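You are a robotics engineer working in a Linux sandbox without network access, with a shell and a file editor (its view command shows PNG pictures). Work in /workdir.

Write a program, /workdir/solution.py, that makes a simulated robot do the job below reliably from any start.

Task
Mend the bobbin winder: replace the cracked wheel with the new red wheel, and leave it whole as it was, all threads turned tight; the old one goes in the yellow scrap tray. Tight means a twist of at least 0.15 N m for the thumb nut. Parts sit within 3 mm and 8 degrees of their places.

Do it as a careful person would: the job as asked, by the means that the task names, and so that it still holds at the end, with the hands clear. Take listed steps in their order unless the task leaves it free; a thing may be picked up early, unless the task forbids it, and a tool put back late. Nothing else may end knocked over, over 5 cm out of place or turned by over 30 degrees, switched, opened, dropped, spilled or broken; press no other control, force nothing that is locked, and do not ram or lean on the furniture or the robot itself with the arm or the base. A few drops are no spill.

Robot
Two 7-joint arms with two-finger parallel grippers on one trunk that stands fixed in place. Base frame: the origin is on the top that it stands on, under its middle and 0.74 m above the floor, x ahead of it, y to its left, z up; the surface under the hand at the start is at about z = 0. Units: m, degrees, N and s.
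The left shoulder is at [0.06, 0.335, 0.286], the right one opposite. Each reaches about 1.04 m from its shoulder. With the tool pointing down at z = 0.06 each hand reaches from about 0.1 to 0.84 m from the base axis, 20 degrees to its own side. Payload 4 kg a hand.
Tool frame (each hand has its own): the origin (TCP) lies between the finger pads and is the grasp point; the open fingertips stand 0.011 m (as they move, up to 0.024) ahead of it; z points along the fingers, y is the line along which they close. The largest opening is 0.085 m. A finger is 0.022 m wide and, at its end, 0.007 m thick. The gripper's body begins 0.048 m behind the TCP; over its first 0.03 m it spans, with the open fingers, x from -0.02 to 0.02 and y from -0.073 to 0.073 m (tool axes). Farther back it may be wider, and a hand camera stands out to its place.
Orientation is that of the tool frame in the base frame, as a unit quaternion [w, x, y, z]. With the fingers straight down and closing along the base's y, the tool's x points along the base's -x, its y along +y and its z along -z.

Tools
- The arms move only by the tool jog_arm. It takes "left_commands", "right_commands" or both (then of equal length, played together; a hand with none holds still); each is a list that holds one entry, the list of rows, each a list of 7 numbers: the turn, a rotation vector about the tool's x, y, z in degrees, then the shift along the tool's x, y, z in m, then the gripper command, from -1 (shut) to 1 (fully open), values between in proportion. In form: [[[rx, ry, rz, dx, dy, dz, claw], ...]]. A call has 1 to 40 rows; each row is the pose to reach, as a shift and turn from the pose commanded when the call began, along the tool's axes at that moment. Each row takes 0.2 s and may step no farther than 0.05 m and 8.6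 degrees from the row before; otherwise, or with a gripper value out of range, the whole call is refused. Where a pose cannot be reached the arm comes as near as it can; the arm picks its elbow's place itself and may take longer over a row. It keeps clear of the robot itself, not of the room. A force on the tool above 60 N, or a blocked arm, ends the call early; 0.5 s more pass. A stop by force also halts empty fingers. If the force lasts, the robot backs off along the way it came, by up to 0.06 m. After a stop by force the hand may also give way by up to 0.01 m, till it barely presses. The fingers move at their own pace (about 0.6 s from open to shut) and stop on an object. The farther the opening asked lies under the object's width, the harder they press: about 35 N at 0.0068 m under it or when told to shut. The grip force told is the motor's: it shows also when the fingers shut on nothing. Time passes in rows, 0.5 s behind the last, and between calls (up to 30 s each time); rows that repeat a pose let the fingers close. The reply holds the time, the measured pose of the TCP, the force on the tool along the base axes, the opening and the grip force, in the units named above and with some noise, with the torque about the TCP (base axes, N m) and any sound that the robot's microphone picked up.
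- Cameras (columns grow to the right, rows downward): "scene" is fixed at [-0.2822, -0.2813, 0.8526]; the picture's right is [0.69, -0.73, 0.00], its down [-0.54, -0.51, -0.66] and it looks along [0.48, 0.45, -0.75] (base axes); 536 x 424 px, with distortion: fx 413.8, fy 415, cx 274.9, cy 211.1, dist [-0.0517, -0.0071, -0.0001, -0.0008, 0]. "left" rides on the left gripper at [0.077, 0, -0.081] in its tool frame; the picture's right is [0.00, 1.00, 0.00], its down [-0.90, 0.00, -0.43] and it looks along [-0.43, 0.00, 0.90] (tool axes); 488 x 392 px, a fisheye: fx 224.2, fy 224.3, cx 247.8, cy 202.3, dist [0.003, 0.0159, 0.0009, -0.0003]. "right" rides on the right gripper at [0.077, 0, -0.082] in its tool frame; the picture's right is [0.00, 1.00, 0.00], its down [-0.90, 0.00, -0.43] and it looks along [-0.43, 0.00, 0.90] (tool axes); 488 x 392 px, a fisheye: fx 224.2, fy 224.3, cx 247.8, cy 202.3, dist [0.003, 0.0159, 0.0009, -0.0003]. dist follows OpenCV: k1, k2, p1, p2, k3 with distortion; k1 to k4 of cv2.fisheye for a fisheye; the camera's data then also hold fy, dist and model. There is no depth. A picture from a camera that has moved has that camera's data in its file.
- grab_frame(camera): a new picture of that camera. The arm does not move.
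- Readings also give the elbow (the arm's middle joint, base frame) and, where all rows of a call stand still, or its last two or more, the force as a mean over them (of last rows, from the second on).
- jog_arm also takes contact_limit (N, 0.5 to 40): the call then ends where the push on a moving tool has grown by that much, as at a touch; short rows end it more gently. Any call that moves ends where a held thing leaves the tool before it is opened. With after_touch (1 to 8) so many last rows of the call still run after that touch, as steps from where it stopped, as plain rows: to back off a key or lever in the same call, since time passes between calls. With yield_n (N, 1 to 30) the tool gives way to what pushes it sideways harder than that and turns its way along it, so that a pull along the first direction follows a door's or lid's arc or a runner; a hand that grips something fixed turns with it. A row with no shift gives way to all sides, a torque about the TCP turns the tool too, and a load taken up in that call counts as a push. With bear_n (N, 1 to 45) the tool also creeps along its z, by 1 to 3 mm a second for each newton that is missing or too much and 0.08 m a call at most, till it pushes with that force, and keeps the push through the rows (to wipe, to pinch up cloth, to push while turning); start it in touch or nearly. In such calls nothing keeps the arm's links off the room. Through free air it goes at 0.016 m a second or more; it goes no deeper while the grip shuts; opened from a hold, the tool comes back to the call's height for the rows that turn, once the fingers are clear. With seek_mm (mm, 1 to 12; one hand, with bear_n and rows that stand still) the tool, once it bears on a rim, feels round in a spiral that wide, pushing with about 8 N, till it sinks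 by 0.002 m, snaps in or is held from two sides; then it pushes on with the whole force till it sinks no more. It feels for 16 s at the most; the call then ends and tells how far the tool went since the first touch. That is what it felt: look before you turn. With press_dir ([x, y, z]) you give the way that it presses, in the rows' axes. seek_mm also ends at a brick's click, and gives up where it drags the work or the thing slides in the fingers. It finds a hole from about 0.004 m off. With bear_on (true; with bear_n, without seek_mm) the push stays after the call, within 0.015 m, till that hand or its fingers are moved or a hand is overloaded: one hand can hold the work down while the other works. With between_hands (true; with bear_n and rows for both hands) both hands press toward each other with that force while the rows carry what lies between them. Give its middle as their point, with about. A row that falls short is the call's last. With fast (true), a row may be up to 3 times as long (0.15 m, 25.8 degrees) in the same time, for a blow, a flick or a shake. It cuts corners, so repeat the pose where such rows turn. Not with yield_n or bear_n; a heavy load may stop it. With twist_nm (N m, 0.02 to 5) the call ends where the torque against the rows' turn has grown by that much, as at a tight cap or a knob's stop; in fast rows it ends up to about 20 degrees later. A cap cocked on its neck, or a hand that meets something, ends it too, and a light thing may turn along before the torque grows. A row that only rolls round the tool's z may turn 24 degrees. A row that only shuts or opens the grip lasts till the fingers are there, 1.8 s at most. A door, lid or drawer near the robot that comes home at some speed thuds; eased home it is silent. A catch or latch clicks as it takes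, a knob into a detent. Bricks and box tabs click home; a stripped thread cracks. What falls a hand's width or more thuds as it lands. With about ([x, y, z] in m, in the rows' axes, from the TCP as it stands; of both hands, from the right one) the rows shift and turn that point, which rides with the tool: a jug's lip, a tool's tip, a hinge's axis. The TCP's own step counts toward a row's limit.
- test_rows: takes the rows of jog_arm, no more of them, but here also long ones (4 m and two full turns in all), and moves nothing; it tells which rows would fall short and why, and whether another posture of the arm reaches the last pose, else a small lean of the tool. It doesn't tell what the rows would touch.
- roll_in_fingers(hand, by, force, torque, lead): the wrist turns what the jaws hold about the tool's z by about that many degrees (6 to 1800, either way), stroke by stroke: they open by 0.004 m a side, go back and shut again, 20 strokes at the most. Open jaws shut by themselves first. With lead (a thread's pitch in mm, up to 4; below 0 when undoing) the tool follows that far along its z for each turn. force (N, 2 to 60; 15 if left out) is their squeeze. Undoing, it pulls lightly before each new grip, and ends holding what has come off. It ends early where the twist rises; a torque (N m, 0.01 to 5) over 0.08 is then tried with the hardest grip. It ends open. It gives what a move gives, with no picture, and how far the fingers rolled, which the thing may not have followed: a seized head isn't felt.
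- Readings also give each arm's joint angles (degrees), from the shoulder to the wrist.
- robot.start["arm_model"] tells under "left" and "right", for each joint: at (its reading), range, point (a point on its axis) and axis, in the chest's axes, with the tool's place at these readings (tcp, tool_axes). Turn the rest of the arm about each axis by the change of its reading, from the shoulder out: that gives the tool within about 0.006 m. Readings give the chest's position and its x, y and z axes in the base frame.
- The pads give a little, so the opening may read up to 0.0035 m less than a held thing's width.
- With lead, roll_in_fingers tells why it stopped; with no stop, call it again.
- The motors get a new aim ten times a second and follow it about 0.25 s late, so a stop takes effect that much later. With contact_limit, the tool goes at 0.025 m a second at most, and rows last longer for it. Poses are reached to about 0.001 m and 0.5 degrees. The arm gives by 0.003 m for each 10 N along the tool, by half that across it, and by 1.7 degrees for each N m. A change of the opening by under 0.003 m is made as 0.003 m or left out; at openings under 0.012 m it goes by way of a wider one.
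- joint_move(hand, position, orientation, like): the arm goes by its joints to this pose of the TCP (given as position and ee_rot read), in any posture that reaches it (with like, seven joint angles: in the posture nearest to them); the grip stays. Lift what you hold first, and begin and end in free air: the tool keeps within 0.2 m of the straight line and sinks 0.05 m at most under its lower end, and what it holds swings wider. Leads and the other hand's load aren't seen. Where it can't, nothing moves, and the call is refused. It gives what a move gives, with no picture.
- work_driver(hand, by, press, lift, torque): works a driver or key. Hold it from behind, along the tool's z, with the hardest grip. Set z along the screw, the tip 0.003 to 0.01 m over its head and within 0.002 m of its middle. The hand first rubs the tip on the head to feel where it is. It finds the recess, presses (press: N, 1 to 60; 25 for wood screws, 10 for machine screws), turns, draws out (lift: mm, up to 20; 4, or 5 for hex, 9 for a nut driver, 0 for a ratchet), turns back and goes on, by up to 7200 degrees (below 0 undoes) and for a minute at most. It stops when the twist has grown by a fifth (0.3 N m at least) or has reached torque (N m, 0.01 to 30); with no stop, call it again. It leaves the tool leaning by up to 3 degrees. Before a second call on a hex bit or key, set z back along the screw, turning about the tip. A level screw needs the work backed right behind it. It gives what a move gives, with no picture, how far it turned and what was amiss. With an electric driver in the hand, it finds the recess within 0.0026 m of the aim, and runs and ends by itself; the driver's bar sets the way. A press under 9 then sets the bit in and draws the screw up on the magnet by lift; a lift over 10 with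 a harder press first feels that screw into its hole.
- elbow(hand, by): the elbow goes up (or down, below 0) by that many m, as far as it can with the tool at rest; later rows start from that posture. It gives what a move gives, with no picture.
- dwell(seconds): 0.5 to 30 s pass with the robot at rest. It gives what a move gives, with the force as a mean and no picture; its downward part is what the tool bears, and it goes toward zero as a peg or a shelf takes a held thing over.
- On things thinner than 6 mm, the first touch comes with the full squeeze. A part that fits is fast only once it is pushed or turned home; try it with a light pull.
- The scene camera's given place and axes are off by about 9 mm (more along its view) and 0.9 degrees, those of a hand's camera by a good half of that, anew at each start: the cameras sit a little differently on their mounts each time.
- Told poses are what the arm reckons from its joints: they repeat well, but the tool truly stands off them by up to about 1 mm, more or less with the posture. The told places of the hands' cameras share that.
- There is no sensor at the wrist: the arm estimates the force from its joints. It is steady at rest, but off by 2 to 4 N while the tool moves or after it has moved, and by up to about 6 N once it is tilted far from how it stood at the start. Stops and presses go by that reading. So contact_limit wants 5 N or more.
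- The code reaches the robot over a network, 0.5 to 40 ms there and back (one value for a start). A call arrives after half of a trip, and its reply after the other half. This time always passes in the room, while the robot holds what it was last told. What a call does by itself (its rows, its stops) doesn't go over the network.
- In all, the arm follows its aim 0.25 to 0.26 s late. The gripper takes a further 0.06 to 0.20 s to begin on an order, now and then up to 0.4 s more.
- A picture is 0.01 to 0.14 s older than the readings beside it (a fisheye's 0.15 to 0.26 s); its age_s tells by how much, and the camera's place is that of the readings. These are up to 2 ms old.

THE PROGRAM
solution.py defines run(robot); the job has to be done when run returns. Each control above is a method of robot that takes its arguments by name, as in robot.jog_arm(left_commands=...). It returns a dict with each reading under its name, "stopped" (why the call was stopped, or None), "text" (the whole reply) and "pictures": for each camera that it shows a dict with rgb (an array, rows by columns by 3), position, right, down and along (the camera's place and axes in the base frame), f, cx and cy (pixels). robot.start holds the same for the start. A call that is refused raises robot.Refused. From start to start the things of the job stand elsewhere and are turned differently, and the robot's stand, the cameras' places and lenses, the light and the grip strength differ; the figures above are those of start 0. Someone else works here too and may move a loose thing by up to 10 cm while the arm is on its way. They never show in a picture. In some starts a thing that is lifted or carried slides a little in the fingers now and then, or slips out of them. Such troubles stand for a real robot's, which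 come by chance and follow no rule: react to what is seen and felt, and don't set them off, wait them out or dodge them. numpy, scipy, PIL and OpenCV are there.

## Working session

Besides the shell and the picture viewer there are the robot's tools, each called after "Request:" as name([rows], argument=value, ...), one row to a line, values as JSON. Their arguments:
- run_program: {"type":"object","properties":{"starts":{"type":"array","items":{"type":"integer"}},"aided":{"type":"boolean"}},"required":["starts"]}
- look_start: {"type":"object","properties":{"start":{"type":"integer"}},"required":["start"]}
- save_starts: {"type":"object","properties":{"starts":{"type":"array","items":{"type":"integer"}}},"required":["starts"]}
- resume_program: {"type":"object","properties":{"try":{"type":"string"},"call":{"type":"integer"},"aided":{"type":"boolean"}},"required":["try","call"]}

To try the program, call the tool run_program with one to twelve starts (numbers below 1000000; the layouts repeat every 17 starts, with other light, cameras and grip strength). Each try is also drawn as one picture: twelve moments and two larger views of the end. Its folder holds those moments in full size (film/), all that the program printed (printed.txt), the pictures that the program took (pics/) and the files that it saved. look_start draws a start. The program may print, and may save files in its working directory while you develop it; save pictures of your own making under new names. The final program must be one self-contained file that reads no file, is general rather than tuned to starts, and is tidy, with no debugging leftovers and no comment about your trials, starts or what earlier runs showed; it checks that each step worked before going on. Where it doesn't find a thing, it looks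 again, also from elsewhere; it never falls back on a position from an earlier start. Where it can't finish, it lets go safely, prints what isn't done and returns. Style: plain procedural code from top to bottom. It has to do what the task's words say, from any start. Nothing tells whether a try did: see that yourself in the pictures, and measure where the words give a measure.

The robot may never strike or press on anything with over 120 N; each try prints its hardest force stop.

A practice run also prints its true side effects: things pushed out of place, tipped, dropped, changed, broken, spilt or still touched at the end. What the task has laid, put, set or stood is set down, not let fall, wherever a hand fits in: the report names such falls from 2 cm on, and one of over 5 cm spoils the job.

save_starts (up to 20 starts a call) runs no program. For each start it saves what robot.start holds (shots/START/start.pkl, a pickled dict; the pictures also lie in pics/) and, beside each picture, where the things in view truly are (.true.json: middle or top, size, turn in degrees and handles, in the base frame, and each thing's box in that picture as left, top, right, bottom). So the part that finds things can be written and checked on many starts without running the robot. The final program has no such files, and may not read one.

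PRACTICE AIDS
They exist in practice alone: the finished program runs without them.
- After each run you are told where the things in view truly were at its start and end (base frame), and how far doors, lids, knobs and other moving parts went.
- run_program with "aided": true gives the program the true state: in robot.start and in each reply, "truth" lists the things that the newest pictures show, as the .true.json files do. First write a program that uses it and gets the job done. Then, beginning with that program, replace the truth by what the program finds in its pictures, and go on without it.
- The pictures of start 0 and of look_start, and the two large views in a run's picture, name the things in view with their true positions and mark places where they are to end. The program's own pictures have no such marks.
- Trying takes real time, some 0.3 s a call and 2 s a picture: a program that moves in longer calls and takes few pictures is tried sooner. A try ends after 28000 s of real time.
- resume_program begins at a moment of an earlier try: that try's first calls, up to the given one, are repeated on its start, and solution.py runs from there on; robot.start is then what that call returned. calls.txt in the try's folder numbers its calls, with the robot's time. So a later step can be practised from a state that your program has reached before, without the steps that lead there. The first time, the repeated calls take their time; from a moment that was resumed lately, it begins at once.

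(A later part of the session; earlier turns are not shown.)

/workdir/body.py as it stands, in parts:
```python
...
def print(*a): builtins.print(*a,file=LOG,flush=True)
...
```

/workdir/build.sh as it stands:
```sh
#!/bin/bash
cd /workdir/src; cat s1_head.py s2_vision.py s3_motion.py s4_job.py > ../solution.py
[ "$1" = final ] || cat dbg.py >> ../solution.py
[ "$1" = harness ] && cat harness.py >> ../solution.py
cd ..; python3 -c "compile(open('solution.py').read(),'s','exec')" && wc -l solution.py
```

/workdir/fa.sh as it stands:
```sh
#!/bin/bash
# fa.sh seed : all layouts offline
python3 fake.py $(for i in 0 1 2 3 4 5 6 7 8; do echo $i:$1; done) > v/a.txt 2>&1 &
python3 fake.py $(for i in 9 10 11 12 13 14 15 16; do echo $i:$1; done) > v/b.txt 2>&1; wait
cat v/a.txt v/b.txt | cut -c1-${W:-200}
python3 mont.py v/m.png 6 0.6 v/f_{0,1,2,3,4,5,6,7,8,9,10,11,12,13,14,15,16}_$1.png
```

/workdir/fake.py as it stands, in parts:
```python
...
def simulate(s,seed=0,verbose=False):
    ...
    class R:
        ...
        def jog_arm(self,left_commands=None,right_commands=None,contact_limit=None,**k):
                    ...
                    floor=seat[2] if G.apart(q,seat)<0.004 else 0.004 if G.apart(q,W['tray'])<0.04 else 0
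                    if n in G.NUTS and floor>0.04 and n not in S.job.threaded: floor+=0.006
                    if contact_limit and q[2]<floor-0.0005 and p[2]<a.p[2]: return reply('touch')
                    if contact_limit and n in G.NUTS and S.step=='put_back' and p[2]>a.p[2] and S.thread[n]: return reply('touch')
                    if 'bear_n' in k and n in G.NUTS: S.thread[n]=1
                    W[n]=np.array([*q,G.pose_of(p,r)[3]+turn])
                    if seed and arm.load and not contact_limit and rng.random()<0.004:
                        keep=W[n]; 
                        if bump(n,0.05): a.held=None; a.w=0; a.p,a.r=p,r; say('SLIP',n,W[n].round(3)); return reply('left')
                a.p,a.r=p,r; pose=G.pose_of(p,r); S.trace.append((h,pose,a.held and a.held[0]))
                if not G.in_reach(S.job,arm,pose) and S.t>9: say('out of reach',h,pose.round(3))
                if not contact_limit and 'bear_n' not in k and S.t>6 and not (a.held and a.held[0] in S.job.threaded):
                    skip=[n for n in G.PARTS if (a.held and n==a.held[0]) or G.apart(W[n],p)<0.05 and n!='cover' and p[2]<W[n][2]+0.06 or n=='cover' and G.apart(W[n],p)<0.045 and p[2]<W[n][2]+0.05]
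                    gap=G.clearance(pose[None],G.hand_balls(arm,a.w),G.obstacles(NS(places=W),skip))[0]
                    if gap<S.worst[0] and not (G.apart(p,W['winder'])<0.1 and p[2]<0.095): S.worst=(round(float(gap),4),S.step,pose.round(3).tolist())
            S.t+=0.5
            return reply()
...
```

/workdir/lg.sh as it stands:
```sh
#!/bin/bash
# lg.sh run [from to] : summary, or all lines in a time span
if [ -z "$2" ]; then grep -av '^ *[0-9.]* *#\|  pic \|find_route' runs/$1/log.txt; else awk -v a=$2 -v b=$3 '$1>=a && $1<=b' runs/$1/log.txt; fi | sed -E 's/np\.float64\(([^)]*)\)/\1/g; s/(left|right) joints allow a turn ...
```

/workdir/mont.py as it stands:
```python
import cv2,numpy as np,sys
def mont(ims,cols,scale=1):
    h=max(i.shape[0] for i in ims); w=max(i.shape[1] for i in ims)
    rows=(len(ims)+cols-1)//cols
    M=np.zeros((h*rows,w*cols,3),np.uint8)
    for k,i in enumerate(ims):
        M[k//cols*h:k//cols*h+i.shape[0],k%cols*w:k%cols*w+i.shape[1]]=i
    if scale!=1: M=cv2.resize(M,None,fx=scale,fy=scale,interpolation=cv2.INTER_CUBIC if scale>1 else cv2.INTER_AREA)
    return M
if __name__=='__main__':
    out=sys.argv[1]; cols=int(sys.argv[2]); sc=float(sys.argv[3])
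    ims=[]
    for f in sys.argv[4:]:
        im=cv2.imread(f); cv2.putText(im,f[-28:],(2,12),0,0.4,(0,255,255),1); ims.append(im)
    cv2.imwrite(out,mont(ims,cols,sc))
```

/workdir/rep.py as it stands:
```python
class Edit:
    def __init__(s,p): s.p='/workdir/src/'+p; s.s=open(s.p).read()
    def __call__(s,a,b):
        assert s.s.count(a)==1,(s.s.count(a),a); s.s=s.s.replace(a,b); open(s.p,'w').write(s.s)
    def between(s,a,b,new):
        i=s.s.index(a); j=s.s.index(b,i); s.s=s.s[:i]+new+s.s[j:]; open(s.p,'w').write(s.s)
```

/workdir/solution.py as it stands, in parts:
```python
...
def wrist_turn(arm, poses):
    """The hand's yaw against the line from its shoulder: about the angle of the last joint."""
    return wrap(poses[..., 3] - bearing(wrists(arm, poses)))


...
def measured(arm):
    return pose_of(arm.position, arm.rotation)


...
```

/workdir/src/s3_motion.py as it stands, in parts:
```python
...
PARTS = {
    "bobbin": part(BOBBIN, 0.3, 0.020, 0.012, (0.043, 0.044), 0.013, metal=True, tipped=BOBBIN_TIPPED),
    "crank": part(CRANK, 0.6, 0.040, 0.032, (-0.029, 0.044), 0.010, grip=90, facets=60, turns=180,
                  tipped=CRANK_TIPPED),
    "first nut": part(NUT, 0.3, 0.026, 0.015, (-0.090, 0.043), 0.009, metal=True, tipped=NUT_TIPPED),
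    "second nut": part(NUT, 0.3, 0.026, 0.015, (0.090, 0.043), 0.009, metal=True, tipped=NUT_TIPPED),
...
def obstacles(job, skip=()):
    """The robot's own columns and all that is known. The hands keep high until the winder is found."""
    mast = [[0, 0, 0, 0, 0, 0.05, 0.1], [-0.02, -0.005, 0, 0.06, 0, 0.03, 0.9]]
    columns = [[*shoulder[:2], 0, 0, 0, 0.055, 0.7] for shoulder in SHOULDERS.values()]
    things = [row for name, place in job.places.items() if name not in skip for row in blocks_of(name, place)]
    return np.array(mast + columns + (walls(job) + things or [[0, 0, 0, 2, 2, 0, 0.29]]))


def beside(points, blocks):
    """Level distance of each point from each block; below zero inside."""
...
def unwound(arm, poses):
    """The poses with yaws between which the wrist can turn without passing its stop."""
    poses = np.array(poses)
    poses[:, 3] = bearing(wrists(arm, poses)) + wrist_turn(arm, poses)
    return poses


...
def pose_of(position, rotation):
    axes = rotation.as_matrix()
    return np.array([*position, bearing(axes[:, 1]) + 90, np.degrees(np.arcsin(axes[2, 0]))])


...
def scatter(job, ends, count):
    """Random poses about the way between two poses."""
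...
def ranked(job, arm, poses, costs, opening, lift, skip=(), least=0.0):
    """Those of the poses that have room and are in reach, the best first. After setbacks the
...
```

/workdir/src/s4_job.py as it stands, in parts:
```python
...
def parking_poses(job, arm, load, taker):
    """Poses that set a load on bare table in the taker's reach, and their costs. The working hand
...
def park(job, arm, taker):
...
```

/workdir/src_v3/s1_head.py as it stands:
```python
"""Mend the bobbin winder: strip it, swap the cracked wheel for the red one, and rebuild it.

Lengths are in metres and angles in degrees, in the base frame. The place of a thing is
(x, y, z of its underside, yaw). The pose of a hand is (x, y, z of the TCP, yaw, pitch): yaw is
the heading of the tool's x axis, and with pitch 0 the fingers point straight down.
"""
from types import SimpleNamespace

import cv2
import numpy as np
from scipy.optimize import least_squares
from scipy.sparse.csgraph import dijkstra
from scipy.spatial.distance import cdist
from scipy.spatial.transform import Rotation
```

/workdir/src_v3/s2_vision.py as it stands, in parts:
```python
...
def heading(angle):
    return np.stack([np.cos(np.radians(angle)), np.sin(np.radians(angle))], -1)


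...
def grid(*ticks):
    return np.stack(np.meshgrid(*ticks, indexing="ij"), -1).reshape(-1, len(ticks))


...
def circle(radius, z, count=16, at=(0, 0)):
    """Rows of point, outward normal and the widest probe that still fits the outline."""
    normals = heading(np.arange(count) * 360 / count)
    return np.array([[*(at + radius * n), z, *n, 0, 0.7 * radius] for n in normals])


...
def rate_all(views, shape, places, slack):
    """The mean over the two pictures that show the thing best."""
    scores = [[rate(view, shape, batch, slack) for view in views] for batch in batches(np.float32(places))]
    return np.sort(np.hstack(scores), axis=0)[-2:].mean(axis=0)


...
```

```bash
cd /workdir; ls runs/019_start100/pics | head -50 | tr '\n' ' '; W=150 ./lg.sh 019_start100 0 2000 | grep -a 'pic \|=====' | tr -s ' ' | tr '\n' ';' | cut -c1-1500
```

```text
000_left.json 000_left.png 000_right.json 000_right.png 000_scene.json 000_scene.png 008_left.json 008_left.png 013_left.json 013_left.png 019_left.json 019_left.png 024_left.json 024_left.png 027_left.json 027_left.png 032_left.json 032_left.png 036_left.json 036_left.png 219_left.json 219_left.png 224_left.json 224_left.png 228_left.json 228_left.png 237_left.json 237_left.png 243_left.json 243_left.png 246_left.json 246_left.png 254_left.json 254_left.png 260_left.json 260_left.png 263_left.json 263_left.png 273_left.json 273_left.png 317_left.json 317_left.png 320_left.json 320_left.png 324_left.json 324_left.png 329_left.json 329_left.png 339_left.json 339_left.png  0.0 ===== get_ready () real 0; 9.8 pic 7 left; 13.7 pic 11 left; 18.4 pic 16 left; 23.8 pic 20 left; 25.2 pic 23 left; 29.1 pic 27 left; 33.0 pic 31 left; 33.0 ===== take_off ('bobbin',) real 64; 56.4 ===== take_off ('crank',) real 97; 79.8 ===== take_off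 ('first nut',) real 130; 206.7 ===== take_off ('second nut',) real 310; 331.0 ===== take_off ('cover',) real 473; 351.3 ===== scrap ('cracked wheel',) real 497; 365.1 pic 181 left; 371.8 pic 185 left; 371.8 ===== put_back ('red wheel',) real 522; 376.2 pic 189 left; 387.4 pic 198 left; 393.6 pic 203 left; 393.6 ===== put_back ('cover',) real 550; 395.6 pic 206 left; 404.6 pic 214 left; 412.3 pic 219 left; 412.3 ===== put_back ('first nut',) real 575; 414.6 pic 222 left; 426.9 pic 232 left; 552.0 pic 271 left; 560.6 pic 274 left; 574.3 pic 277 left; 575.9 ===== put_back ('second nut',) real 788; 580.2 pic 282 left; 591.7 pic 292 left; 695.5 pic 325 left; 726.4 pic 334 left; 739.5 pic 337 left; 752.3 pic 340 left; 753.9 ===== put_back ('crank',) real 1011; 759.0 pic 346 left; 767.8 pic 354 left; 774.0 pic 359 left; 774.0 ===== put_back ('bobbin',) real 1038; 780.0 pic 364 left; 788.2 pic 372 left; 794.9 pic 377 left;
```

```bash
cd /workdir; ls runs/019_start100/pics/*.png | tail -8; python3 - <<'EOF'
import cv2,numpy as np,glob
fs=sorted(glob.glob('runs/019_start100/pics/*_left.png'))
ims=[cv2.imread('runs/019_start100/pics/'+n) for n in ('243_left.png','260_left.png','263_left.png')]
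out=[cv2.resize(im[110:330,130:380],None,fx=2.4,fy=2.4,interpolation=cv2.INTER_CUBIC) for im in ims]
cv2.imwrite('v/a.png',np.hstack(out))
EOF
```

```text
runs/019_start100/pics/388_left.png
runs/019_start100/pics/392_left.png
runs/019_start100/pics/398_left.png
runs/019_start100/pics/406_left.png
runs/019_start100/pics/411_left.png
runs/019_start100/pics/416_left.png
runs/019_start100/pics/424_left.png
runs/019_start100/pics/430_left.png
```

View /workdir/v/a.png

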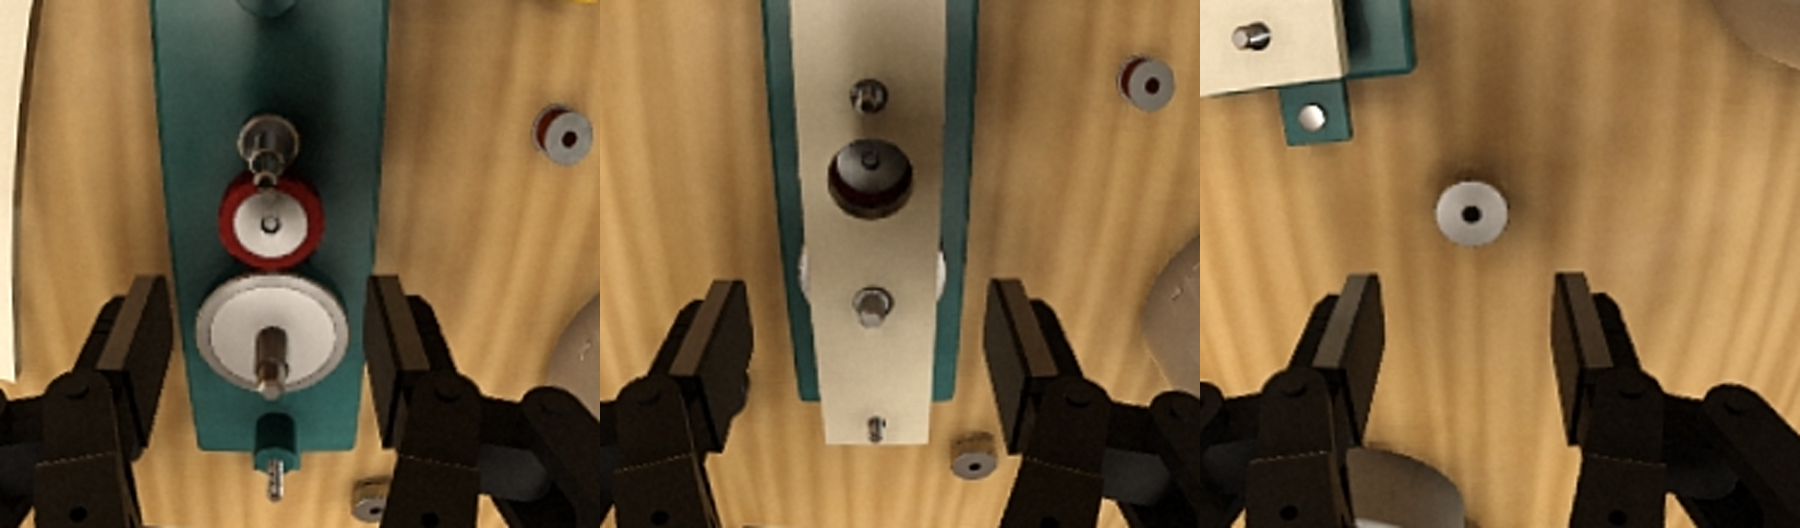

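```bash
cd /workdir; rm -rf src_v4; cp -r src src_v4; W=200 ./lg.sh 019_start84 914 925 | cut -c1-220; cat > /tmp/cnt.sh <<'EOF'
#!/bin/bash
cd /workdir
(python3 fake.py -v $(for s in 0 1 2 3 4 5; do echo 16:$s; done) 2:1 2:2 > v/a.txt & python3 fake.py -v $(for s in 6 7 8 9; do echo 16:$s; done) 12:1 12:2 11:1 11:2 > v/b.txt; wait)
cat v/a.txt v/b.txt | awk '/no route 150/{a++} /no route 450/{b++} /no route 1/ && !/no route 150 /{c++} /SETBACK/ && !/slipped/ && !/is not where/{s++} / OK | FAIL /{print $1,$2,$3,$4,$5,$6,$7,"n150",a+0,"n450",b+0,"n+",c+0,"setb",s+0; a=b=c=s=0}'
EOF
chmod +x /tmp/cnt.sh; /tmp/cnt.sh
cat > /tmp/e.py <<'EOF'
from rep import Edit
e=Edit('s3_motion.py')
e('''                          load=None, mount=np.zeros(6), calibrated=False)''','''                          load=None, mount=np.zeros(6), calibrated=False, trail=[])''')
e('''    """The corners of the cheapest clear way to the goal by so many random poses, or None.
''','''    """The corners of the cheapest clear way to the goal, or None. They are chosen from so many
    random poses and from the corners of the hand's earlier ways.
''')
e('''    vias = unwound(arm, scatter(job, ends, count))''','''    vias = unwound(arm, np.vstack([scatter(job, ends, count), *arm.trail[-count // 3:]]))''')
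e('''            route = np.vstack([pose_of(*arm.aim), corners])
''','''            route = np.vstack([pose_of(*arm.aim), corners])
            arm.trail += list(corners)
''')
EOF
PYTHONPATH=. python3 /tmp/e.py; echo; /tmp/cnt.sh
```

```text
 915.0   #414 l jog 5  [0.2951, -0.3161, 0.1206, -32.8, -0.1] w 0.038 0.1 F [0.3, 1.2, 0.8] el [0.17, -0.03, 0.47]  J[220.0, -150.0]
 915.0 ===== put_back ('crank',) real 1271
 915.0 find_route NONE to [0.1106, 0.0778, 0.0893, 45.9, 0.0] 
 915.0 find_route NONE to [0.1106, 0.0778, 0.0893, 45.9, 0.0] 
 915.0 find_route NONE to [0.1106, 0.0778, 0.0893, 345.9, 0.0] 
 915.0 find_route NONE to [0.1106, 0.0778, 0.0893, 345.9, 0.0] 
 915.0 find_route NONE to [0.1106, 0.0778, 0.0893, 285.9, 0.0] 
 915.0 find_route [[0.144, -0.101, 0.152, -54.3, -0.1], [0.133, -0.046, 0.133, -13.1, -0.0], [0.138, 0.018, 0.131, -44.0, -0.1], [0.153, 0.047, 0.168, -65.0, -0.0], [0.111, 0.078, 0.089, -74.1, 0.0]] 
 918.3   #416 l jog 10  [0.1444, -0.1003, 0.1514, -54.3, -0.1] w 0.0559 0.1 F [2.2, -0.6, 0.5] el [0.08, 0.13, 0.66]  J[260.0, -190.0]
 920.3   #417 l jog 7  [0.134, -0.0461, 0.133, -13.4, -0.1] w 0.0559 0.0 F [1.1, 0.8, 1.6] el [0.05, 0.16, 0.67]  J[310.0, -150.0]
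 921.8   #418 l jog 5  [0.1386, 0.0182, 0.1314, -44.0, 0.1] w 0.0559 0.1 F [2.0, -0.1, 0.7] el [0.07, 0.2, 0.69]  J[290.0, -200.0]
 923.1   #419 l jog 4  [0.1532, 0.0476, 0.168, -65.0, -0.1] w 0.0559 0.0 F [2.0, -0.5, 1.3] el [0.08, 0.26, 0.7]  J[190.0, -230.0]
 924.5   #420 l jog 4  [0.1106, 0.0783, 0.0895, -74.1, -0.4] w 0.0559 0.0 F [1.1, 0.1, 0.9] el [0.08, 0.2, 0.69]  J[280.0, -250.0]
 924.5 approach left [0.1106, 0.0778, 0.0253, 285.9, 0.0] 
 924.5   pic 421 left
 924.5 search_table ('crank', 0, [0.1108, 0.0798, 0.0, 132.6], 0.44, 'TRUE [0.11, 0.078] z[0.0, 0.032] yaw 136.0 tilt 0 d=[0.8, 1.8]') 
16 0 OK t 663 cpu 4/8 n150 5 n450 3 n+ 0 setb 0
16 1 OK t 663 cpu 4/8 n150 5 n450 3 n+ 0 setb 0
16 2 OK t 712 cpu 4/9 n150 5 n450 1 n+ 0 setb 0
16 3 OK t 738 cpu 5/12 n150 4 n450 3 n+ 0 setb 0
16 4 FAIL t 747 cpu 9/19 n150 22 n450 11 n+ 0 setb 9
16 5 OK t 806 cpu 5/13 n150 4 n450 1 n+ 0 setb 0
2 1 OK t 667 cpu 3/8 n150 0 n450 0 n+ 0 setb 0
2 2 OK t 712 cpu 4/10 n150 0 n450 0 n+ 0 setb 0
16 6 OK t 691 cpu 4/9 n150 5 n450 3 n+ 0 setb 0
16 7 OK t 708 cpu 6/12 n150 8 n450 5 n+ 0 setb 0
16 8 OK t 663 cpu 4/9 n150 5 n450 3 n+ 0 setb 0
16 9 OK t 663 cpu 4/8 n150 5 n450 3 n+ 0 setb 0
12 1 OK t 684 cpu 4/12 n150 0 n450 0 n+ 0 setb 0
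12 2 OK t 685 cpu 3/11 n150 0 n450 0 n+ 0 setb 0
11 1 OK t 728 cpu 3/11 n150 0 n450 0 n+ 0 setb 0
11 2 OK t 704 cpu 3/12 n150 0 n450 0 n+ 0 setb 0

16 0 OK t 672 cpu 4/8 n150 2 n450 1 n+ 0 setb 0
16 1 OK t 702 cpu 4/9 n150 2 n450 1 n+ 0 setb 0
16 2 OK t 788 cpu 6/12 n150 3 n450 1 n+ 0 setb 0
16 3 OK t 792 cpu 7/14 n150 3 n450 3 n+ 0 setb 0
16 4 OK t 779 cpu 7/13 n150 6 n450 5 n+ 0 setb 0
16 5 OK t 767 cpu 7/14 n150 2 n450 0 n+ 0 setb 0
2 1 OK t 656 cpu 4/8 n150 0 n450 0 n+ 0 setb 0
2 2 OK t 659 cpu 4/10 n150 0 n450 0 n+ 0 setb 0
16 6 OK t 672 cpu 4/8 n150 2 n450 1 n+ 0 setb 0
16 7 OK t 681 cpu 4/9 n150 2 n450 1 n+ 0 setb 0
16 8 OK t 712 cpu 5/10 n150 2 n450 1 n+ 0 setb 0
16 9 OK t 672 cpu 4/8 n150 2 n450 1 n+ 0 setb 0
12 1 OK t 699 cpu 5/13 n150 0 n450 0 n+ 0 setb 0
12 2 OK t 715 cpu 5/14 n150 0 n450 0 n+ 0 setb 0
11 1 FAIL t 727 cpu 8/18 n150 0 n450 0 n+ 0 setb 7
11 2 OK t 729 cpu 5/14 n150 0 n450 0 n+ 0 setb 0
```

```bash
cd /workdir; python3 fake.py -v 11:1 | cut -c1-170 | head -40; python3 fake.py 16:0 16:3 | cut -c1-170; python3 mont.py v/m.png 3 1.0 v/f_11_1.png v/f_16_0.png v/f_16_3.png
```

```text
set_down left bobbin [  0.185  -0.312   0.027 240.      0.   ]
set_down left crank [  -0.01    -0.117    0.025 -105.       0.   ]
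set_down left first nut [  0.095  -0.192   0.027 326.53    0.   ]
set_down left second nut [  0.365  -0.297   0.027 229.809   0.   ]
set_down left cover [  0.02   -0.192   0.025 240.      0.   ]
set_down left cracked wheel [  0.215  -0.357   0.026 270.      0.   ]
set_down right cracked wheel [ 0.425 -0.498  0.034 15.    -9.   ]
set_down left red wheel [  -0.054   -0.175    0.027 -105.       8.   ]
  558 SLIP second nut [    0.312    -0.36      0.    -3229.388]
  558 SETBACK put_back ('second nut',) the second nut slipped out of the fingers
set_down left second nut [  0.08   -0.162   0.028 -70.191   8.   ]
  585 MOVED second nut [    0.089    -0.127     0.    -3210.499]
  585 SETBACK put_back ('second nut',) the second nut is not where it was
  615 SLIP second nut [    0.288    -0.365     0.    -3187.806]
  615 SETBACK put_back ('second nut',) the second nut slipped out of the fingers
  631 SETBACK put_back ('second nut',) the second nut is caught
  646 SETBACK put_back ('second nut',) the second nut is caught
  661 SETBACK put_back ('second nut',) the second nut is caught
  675 SETBACK put_back ('second nut',) the second nut is caught
  690 SETBACK put_back ('second nut',) the second nut is caught
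  707 SETBACK put_back ('second nut',) the second nut is caught
  720 SETBACK put_back ('second nut',) the second nut is caught
  727 Stopped because the second nut is caught. Not done: fit the second nut; fit the crank; fit the bobbin.
11 1 FAIL t 727 cpu 8/19 pics 45 gap (0.0016, 'put_back', [0.289, -0.363, 0.028, 252.003, 8.0]) downs ['lbob', 'lcra', 'lfir', 'lsec', 'lcov', 'lcra', 'rcra', 'lred', 'ls
16 0 OK t 672 cpu 4/8 pics 19 gap (0.0018, 'scrap', [0.309, -0.403, 0.029, -75.0, 14.0]) downs ['lbob', 'lcra', 'lfir', 'lsec', 'lcov', 'lcra']
     no route 150 left [ 0.294 -0.316  0.092  4.809  0.   ] [ 0.125  0.078  0.062 19.809  0.   ]
     no route 450 left [ 0.294 -0.316  0.092  4.809  0.   ] [ 0.125  0.078  0.062 19.809  0.   ]
     no route 150 left [ 0.294 -0.316  0.092  4.809  0.   ] [  0.11    0.078   0.062 274.809   0.   ]
16 3 OK t 792 cpu 7/14 pics 32 gap (0.0004, 'put_back', [0.118, -0.181, 0.027, -12.278, -0.0]) downs ['lbob', 'lcra', 'lcra', 'lfir', 'lsec', 'lcov', 'lcra']
     no route 150 left [ 0.294 -0.316  0.092  4.809  0.   ] [ 0.125  0.078  0.062 19.809  0.   ]
     no route 450 left [ 0.294 -0.316  0.092  4.809  0.   ] [ 0.125  0.078  0.062 19.809  0.   ]
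     no route 150 left [ 0.294 -0.316  0.092  4.809  0.   ] [  0.11    0.078   0.062 274.809   0.   ]
     no route 450 left [ 0.294 -0.316  0.092  4.809  0.   ] [  0.11    0.078   0.062 274.809   0.   ]
     no route 150 left [ 0.166 -0.188  0.12  19.03   0.   ] [  0.11    0.078   0.091 274.809   0.   ]
     no route 450 left [ 0.166 -0.188  0.12  19.03   0.   ] [  0.11    0.078   0.091 274.809   0.   ]
```

View /workdir/v/m.png

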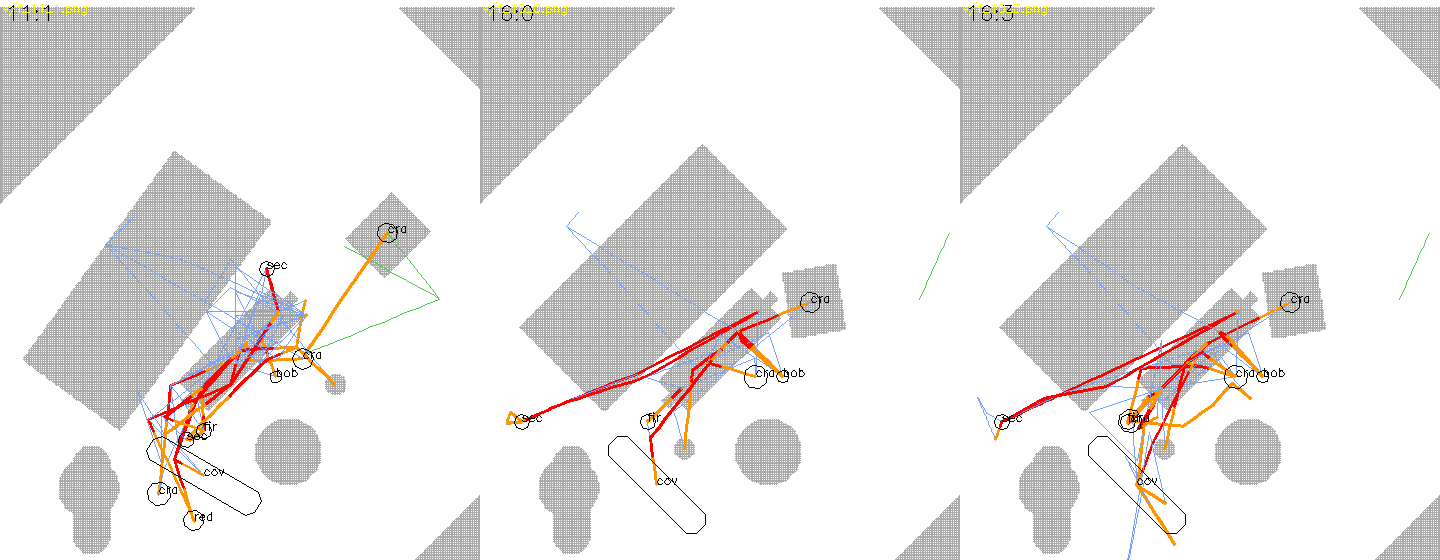

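```bash
cd /workdir; sed -i "s/if bump(n,0.05): a.held=None;/if bump(n,0.05): S.thread[n]=0; a.held=None;/" fake.py; cat > t26.py <<'EOF'
import sys,numpy as np,cv2,fake,dev
orig=fake.module
def module(*a):
    g=orig(*a); G=fake.NS(**g); park=g['park']; k=[0]
    def p(job,arm,taker):
        load=arm.load; poses,costs=G.parking_poses(job,arm,load,taker)
        R=G.ranked(job,arm,poses,costs,G.PARTS[load.name].width+0.016,G.CARRY_LIFT+load.droop,least=0.008)
        im=np.full((560,480,3),255,np.uint8); w=job.places['winder']; px=lambda p:(int(240+(w[1]+0.1-p[1])*600),int(330-(p[0]-w[0])*600))
        cells=G.grid(np.arange(-0.2,0.8,0.003),np.arange(-0.7,0.7,0.003))
        for c in cells[G.beside(cells,G.obstacles(job)).min(axis=1)<0]: cv2.circle(im,px(c),1,(170,170,170),-1)
        for q in poses: cv2.circle(im,px(q),2,(255,200,150),-1)
        for q in R: cv2.line(im,px(q),px(q[:2]+0.007*G.heading(q[3])),(0,0,255),1)
        cv2.circle(im,px(R[0]),8,(0,150,0),2); cv2.putText(im,load.name,(5,40),0,0.7,(0,0,0)); cv2.imwrite(f'v/p_{k[0]}.png',im); k[0]+=1
        return park(job,arm,taker)
    g['park']=p
    return g
fake.module=module
fake.simulate(int(sys.argv[1]),0)
EOF
python3 t26.py 16 | head -1 | cut -c1-100; python3 mont.py v/m.png 3 1.2 v/p_{1,3,4}.png
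```

```text
16 0 OK t 674 cpu 5/12 pics 19 gap (0.0018, 'scrap', [0.309, -0.403, 0.029, -75.0, 14.0]) downs ['lb
```

View /workdir/v/m.png

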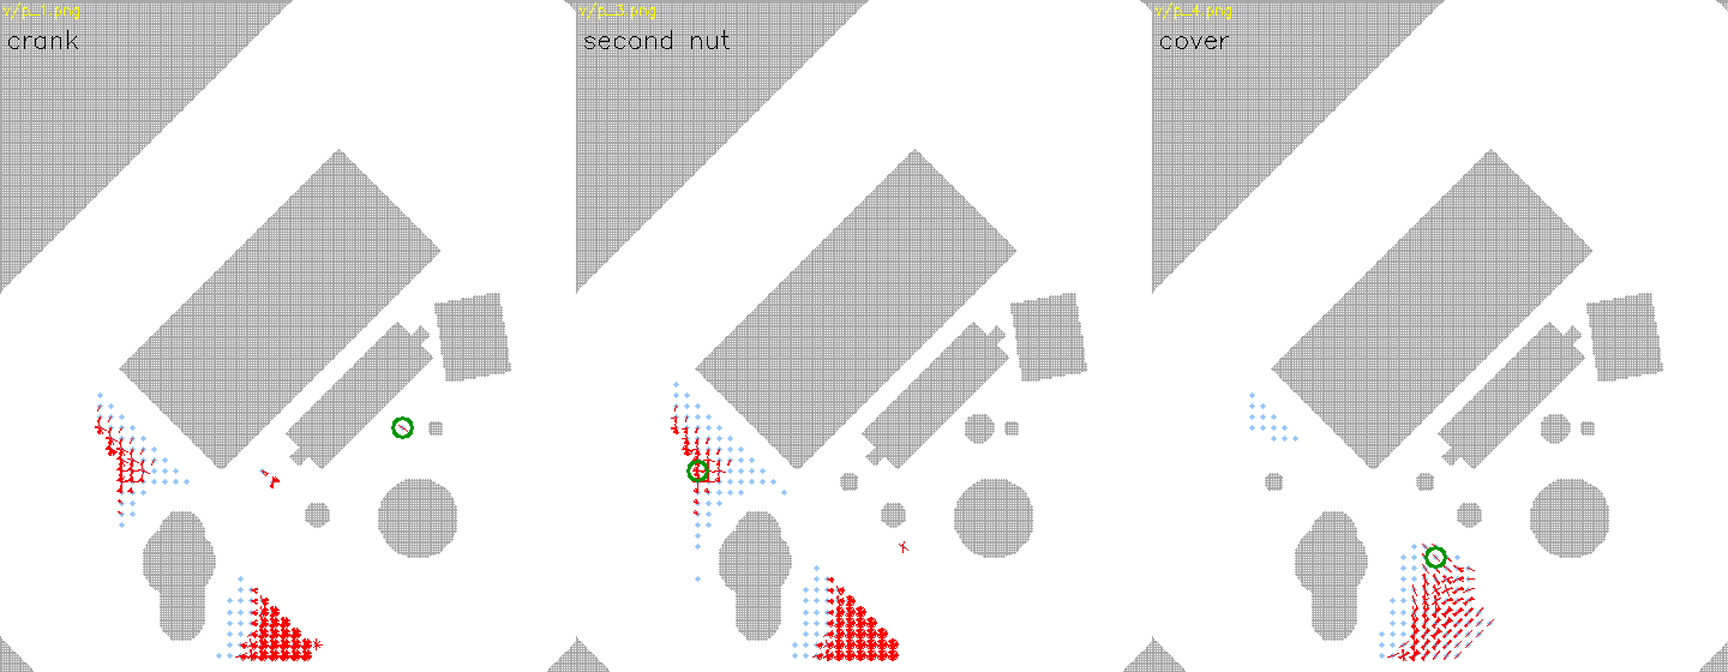

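```bash
cd /workdir; sed -i 's/arm.trail += list(corners)/arm.trail += list(corners[:-1])/' src/s3_motion.py; /tmp/cnt.sh; W=60 ./fa.sh 0 | grep -v 'no route' | cut -c1-30 | tr '\n' ';'
```

```text
16 0 OK t 672 cpu 4/8 n150 2 n450 1 n+ 0 setb 0
16 1 OK t 701 cpu 4/9 n150 2 n450 1 n+ 0 setb 0
16 2 OK t 839 cpu 6/13 n150 4 n450 1 n+ 0 setb 0
16 3 OK t 887 cpu 11/21 n150 11 n450 10 n+ 0 setb 0
16 4 OK t 778 cpu 6/13 n150 6 n450 5 n+ 0 setb 0
16 5 OK t 800 cpu 6/15 n150 2 n450 0 n+ 0 setb 0
2 1 OK t 771 cpu 6/13 n150 5 n450 3 n+ 0 setb 3
2 2 OK t 700 cpu 4/10 n150 0 n450 0 n+ 0 setb 0
16 6 OK t 672 cpu 3/8 n150 2 n450 1 n+ 0 setb 0
16 7 OK t 676 cpu 4/9 n150 2 n450 1 n+ 0 setb 0
16 8 OK t 711 cpu 5/11 n150 2 n450 1 n+ 0 setb 0
16 9 OK t 672 cpu 3/7 n150 2 n450 1 n+ 0 setb 0
12 1 OK t 704 cpu 4/12 n150 0 n450 0 n+ 0 setb 0
12 2 OK t 695 cpu 5/14 n150 0 n450 0 n+ 0 setb 0
11 1 OK t 871 cpu 7/18 n150 0 n450 0 n+ 0 setb 0
11 2 OK t 712 cpu 4/12 n150 0 n450 0 n+ 0 setb 0
0 0 OK t 622 cpu 3/8 pics 19 g;1 0 OK t 650 cpu 3/10 pics 20 ;2 0 OK t 639 cpu 3/6 pics 19 g;3 0 OK t 622 cpu 3/7 pics 19 g;4 0 OK t 627 cpu 3/7 pics 19 g;5 0 OK t 627 cpu 3/7 pics 19 g;6 0 OK t 666 cpu 3/9 pics 20 g;7 0 OK t 653 cpu 3/9 pics 20 g;8 0 OK t 649 cpu 3/9 pics 20 g;9 0 OK t 647 cpu 3/11 pics 20 ;10 0 OK t 625 cpu 3/7 pics 19 ;11 0 OK t 701 cpu 3/10 pics 21;12 0 OK t 666 cpu 3/9 pics 20 ;13 0 OK t 666 cpu 3/10 pics 20;14 0 OK t 624 cpu 3/7 pics 19 ;15 0 OK t 623 cpu 3/6 pics 19 ;16 0 OK t 672 cpu 3/7 pics 19 ;
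```

```bash
cd /workdir; cat > stress.sh <<'EOF'
#!/bin/bash
# stress.sh from to
cd /workdir
python3 fake.py $(for s in $(seq $1 $2); do for i in 0 1 2 4 5 6 7 11; do echo $i:$s; done; done) > v/sa.txt 2>&1 &
python3 fake.py $(for s in $(seq $1 $2); do for i in 3 8 9 10 12 13 14 15 16; do echo $i:$s; done; done) > v/sb.txt 2>&1; wait
cat v/sa.txt v/sb.txt | grep -c ' OK '; cat v/sa.txt v/sb.txt | grep ' FAIL \|Stopped\|Error' | cut -c1-150
EOF
chmod +x stress.sh; time ./stress.sh 2 7
```

```text
101
10 7 FAIL t 371 cpu 4/9 pics 34 gap (-0.0206, 'take_off', [0.315, 0.585, 0.4, 45.0, 0.0]) downs ['rbob', 'rcra', 'rfir']
     Stopped because the second nut could not be brought within reach. Not done: take off the second nut; take off the cover; put the cracked wheel in
real	9m10.801s
user	16m8.417s
sys	0m49.088s
```

```bash
cd /workdir; python3 fake.py -v 10:7 | cut -c1-170 | head -24; cp v/f_10_7.png v/m.png
```

```text
set_down right bobbin [  0.08    0.119   0.027 105.      0.   ]
set_down right crank [ 0.095  0.179  0.025 30.     0.   ]
set_down right first nut [  0.23    0.224   0.027 105.461   0.   ]
  266 SLIP second nut [   0.233   -0.029    0.    2175.179]
  266 SETBACK take_off ('second nut',) the second nut slipped out of the fingers
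  278 SETBACK take_off ('second nut',) the second nut could not be brought within reach
  289 SETBACK take_off ('second nut',) the second nut could not be brought within reach
  301 SETBACK take_off ('second nut',) the second nut could not be brought within reach
  312 SETBACK take_off ('second nut',) the second nut could not be brought within reach
  324 SETBACK take_off ('second nut',) the second nut could not be brought within reach
  337 SETBACK take_off ('second nut',) the second nut could not be brought within reach
  349 SETBACK take_off ('second nut',) the second nut could not be brought within reach
  360 SETBACK take_off ('second nut',) the second nut could not be brought within reach
  370 SETBACK take_off ('second nut',) the second nut could not be brought within reach
  371 Stopped because the second nut could not be brought within reach. Not done: take off the second nut; take off the cover; put the cracked wheel in the tray; fit the 
10 7 FAIL t 371 cpu 4/11 pics 34 gap (-0.0206, 'take_off', [0.315, 0.585, 0.4, 45.0, 0.0]) downs ['rbob', 'rcra', 'rfir']
```

View /workdir/v/m.png

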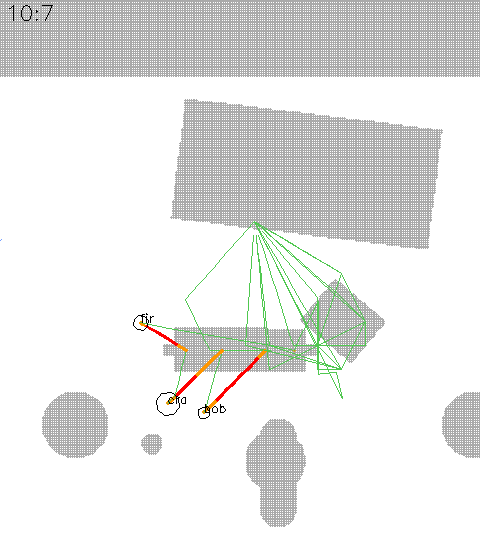

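```bash
cd /workdir; ./build.sh final; awk 'length>120{print FILENAME":"FNR": "length}' solution.py; python3 -m pyflakes solution.py 2>&1 | head; python3 - <<'EOF'
import ast,re,collections
s=open('solution.py').read(); t=ast.parse(s)
names=collections.Counter(n.id for n in ast.walk(t) if isinstance(n,ast.Name) and isinstance(n.ctx,ast.Load))
for n in t.body:
    defs=[n.name] if isinstance(n,(ast.FunctionDef,ast.ClassDef)) else [x.id for tg in n.targets for x in ast.walk(tg) if isinstance(x,ast.Name)] if isinstance(n,ast.Assign) else [a.asname or a.name for a in n.names] if isinstance(n,(ast.Import,ast.ImportFrom)) else []
    for d in defs:
        if not names[d]: print('unused',d)
for f in ast.walk(t):
    if isinstance(f,ast.FunctionDef):
        used={n.id for n in ast.walk(f) if isinstance(n,ast.Name) and isinstance(n.ctx,ast.Load)}
        st={n.id for n in ast.walk(f) if isinstance(n,ast.Name) and isinstance(n.ctx,ast.Store)}|{a.arg for a in f.args.args}
        if st-used-{'_'}: print(f.name,st-used)
print(re.findall(r'.*(?:truth|open\(|debug|TODO|layout|trial).*',s))
print([i+1 for i,l in enumerate(s.split('\n')) if l.startswith('# ---') and s.split('\n')[i-2].strip()])
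print('\n\n\n\n' in s)
EOF
```

```text
1455 solution.py
solution.py:1082: 124
python3.13: No module named pyflakes
unused run
['        trials = best[:, None] + moves * steps * shrink', '        scores = rate_all(views, shape, trials.reshape(-1, 4), step * shrink).reshape(len(best), -1)', '        scores -= np.any(abs(trials - guess) > reach + steps, axis=-1)', '        scores -= ~allowed(trials.reshape(-1, 4)).reshape(scores.shape)', '        best = trials[keep, scores[keep].argmax(axis=1)]']
[16]
False
```

```bash
cd /workdir; cat > /tmp/e.py <<'EOF'
from rep import Edit
e=Edit('s4_job.py')
e('''    costs = (8 * np.hypot(*(places[:, :2] - near[:2]).T) - 60 * np.minimum(room, 0.032) + leans / 30
             + 20 * np.maximum(0, 0.03 - places[:, 0]) + abs(wrist_turn(arm, poses) - wrist_turn(arm, measured(arm))) / 300)''',
'''    turns = abs(wrist_turn(arm, poses) - wrist_turn(arm, measured(arm)))
    costs = (8 * np.hypot(*(places[:, :2] - near[:2]).T) - 60 * np.minimum(room, 0.032) + leans / 30
             + 20 * np.maximum(0, 0.03 - places[:, 0]) + turns / 300)''')
e=Edit('s1_head.py')
e('import Rotation\n','import Rotation\n\n')
e=Edit('s2_vision.py')
e.between('        trials = best[:, None]','    return best[0], float','''        nearby = best[:, None] + moves * steps * shrink
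        scores = rate_all(views, shape, nearby.reshape(-1, 4), step * shrink).reshape(len(best), -1)
        scores -= np.any(abs(nearby - guess) > reach + steps, axis=-1)
        scores -= ~allowed(nearby.reshape(-1, 4)).reshape(scores.shape)
        keep = np.argsort(-scores.max(axis=1))[:max(3, len(best) * 3 // 4)]
        best = nearby[keep, scores[keep].argmax(axis=1)]
''')
EOF
PYTHONPATH=. python3 /tmp/e.py; ./build.sh final; awk 'length>120' solution.py; python3 fake.py 0 16 | cut -c1-80; rm -rf src_v5; cp -r src src_v5; sed -n 1,20p solution.py; tail -22 solution.py; md5sum solution.py
```

```text
1457 solution.py
0 0 OK t 622 cpu 3/8 pics 19 gap (0.0022, 'scrap', [0.147, -0.136, 0.029, 45.0, 
16 0 OK t 672 cpu 3/7 pics 19 gap (0.0018, 'scrap', [0.309, -0.403, 0.029, -75.0
     no route 150 left [ 0.294 -0.316  0.092  4.809  0.   ] [ 0.125  0.078  0.06
     no route 450 left [ 0.294 -0.316  0.092  4.809  0.   ] [ 0.125  0.078  0.06
     no route 150 left [ 0.294 -0.316  0.092  4.809  0.   ] [  0.11    0.078   0
"""Mend the bobbin winder: strip it, swap the cracked wheel for the red one, and rebuild it.

Lengths are in metres and angles in degrees, in the base frame. The place of a thing is
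(x, y, z of its underside, yaw). The pose of a hand is (x, y, z of the TCP, yaw, pitch): yaw is
the heading of the tool's x axis, and with pitch 0 the fingers point straight down.
"""
from types import SimpleNamespace

import cv2
import numpy as np
from scipy.optimize import least_squares
from scipy.sparse.csgraph import dijkstra
from scipy.spatial.distance import cdist
from scipy.spatial.transform import Rotation


# ---------------------------------------------------------------- plane geometry

def wrap(angle):
    return (angle + 180) % 360 - 180
        except (Setback, arm.robot.Refused) as trouble:
            print(f"While clearing the hands: {trouble}")


def run(robot):
    worker, helper = sorted((make_arm(robot, name) for name in SHOULDERS), key=lambda arm: abs(arm.position[1]))
    outward, ahead = np.sign(helper.shoulder[1]), bearing(worker.position - worker.shoulder)
    helper.home = np.array([0.315, 0.585 * outward, 0.4, 45 * outward, 0])
    worker.home = np.array([*(worker.shoulder[:2] + 0.5 * heading(ahead)), HIGH, ahead, 0])
    job = SimpleNamespace(
        worker=worker, helper=helper, active=worker, places={}, seats={}, seated=set(), lost=set(), tilts={},
        turns={name: thing.grip for name, thing in PARTS.items()}, threaded={name: 0 for name in NUTS},
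        taken=[], reserved={}, bare=None, setbacks=0, chance=np.random.default_rng(0))
    for index, (_, step, arguments) in enumerate(STEPS):
        try:
            persist(job, step, arguments)
        except Stuck as trouble:
            clear_hands(job)
            print(f"Stopped because {trouble}. Not done: " + "; ".join(what for what, _, _ in STEPS[index:]) + ".")
            return
    clear_hands(job)
    print("The winder is mended and the cracked wheel is in the tray.")
ca46cf7eddd83fcdc0b50b3a03a579d1  solution.py
```

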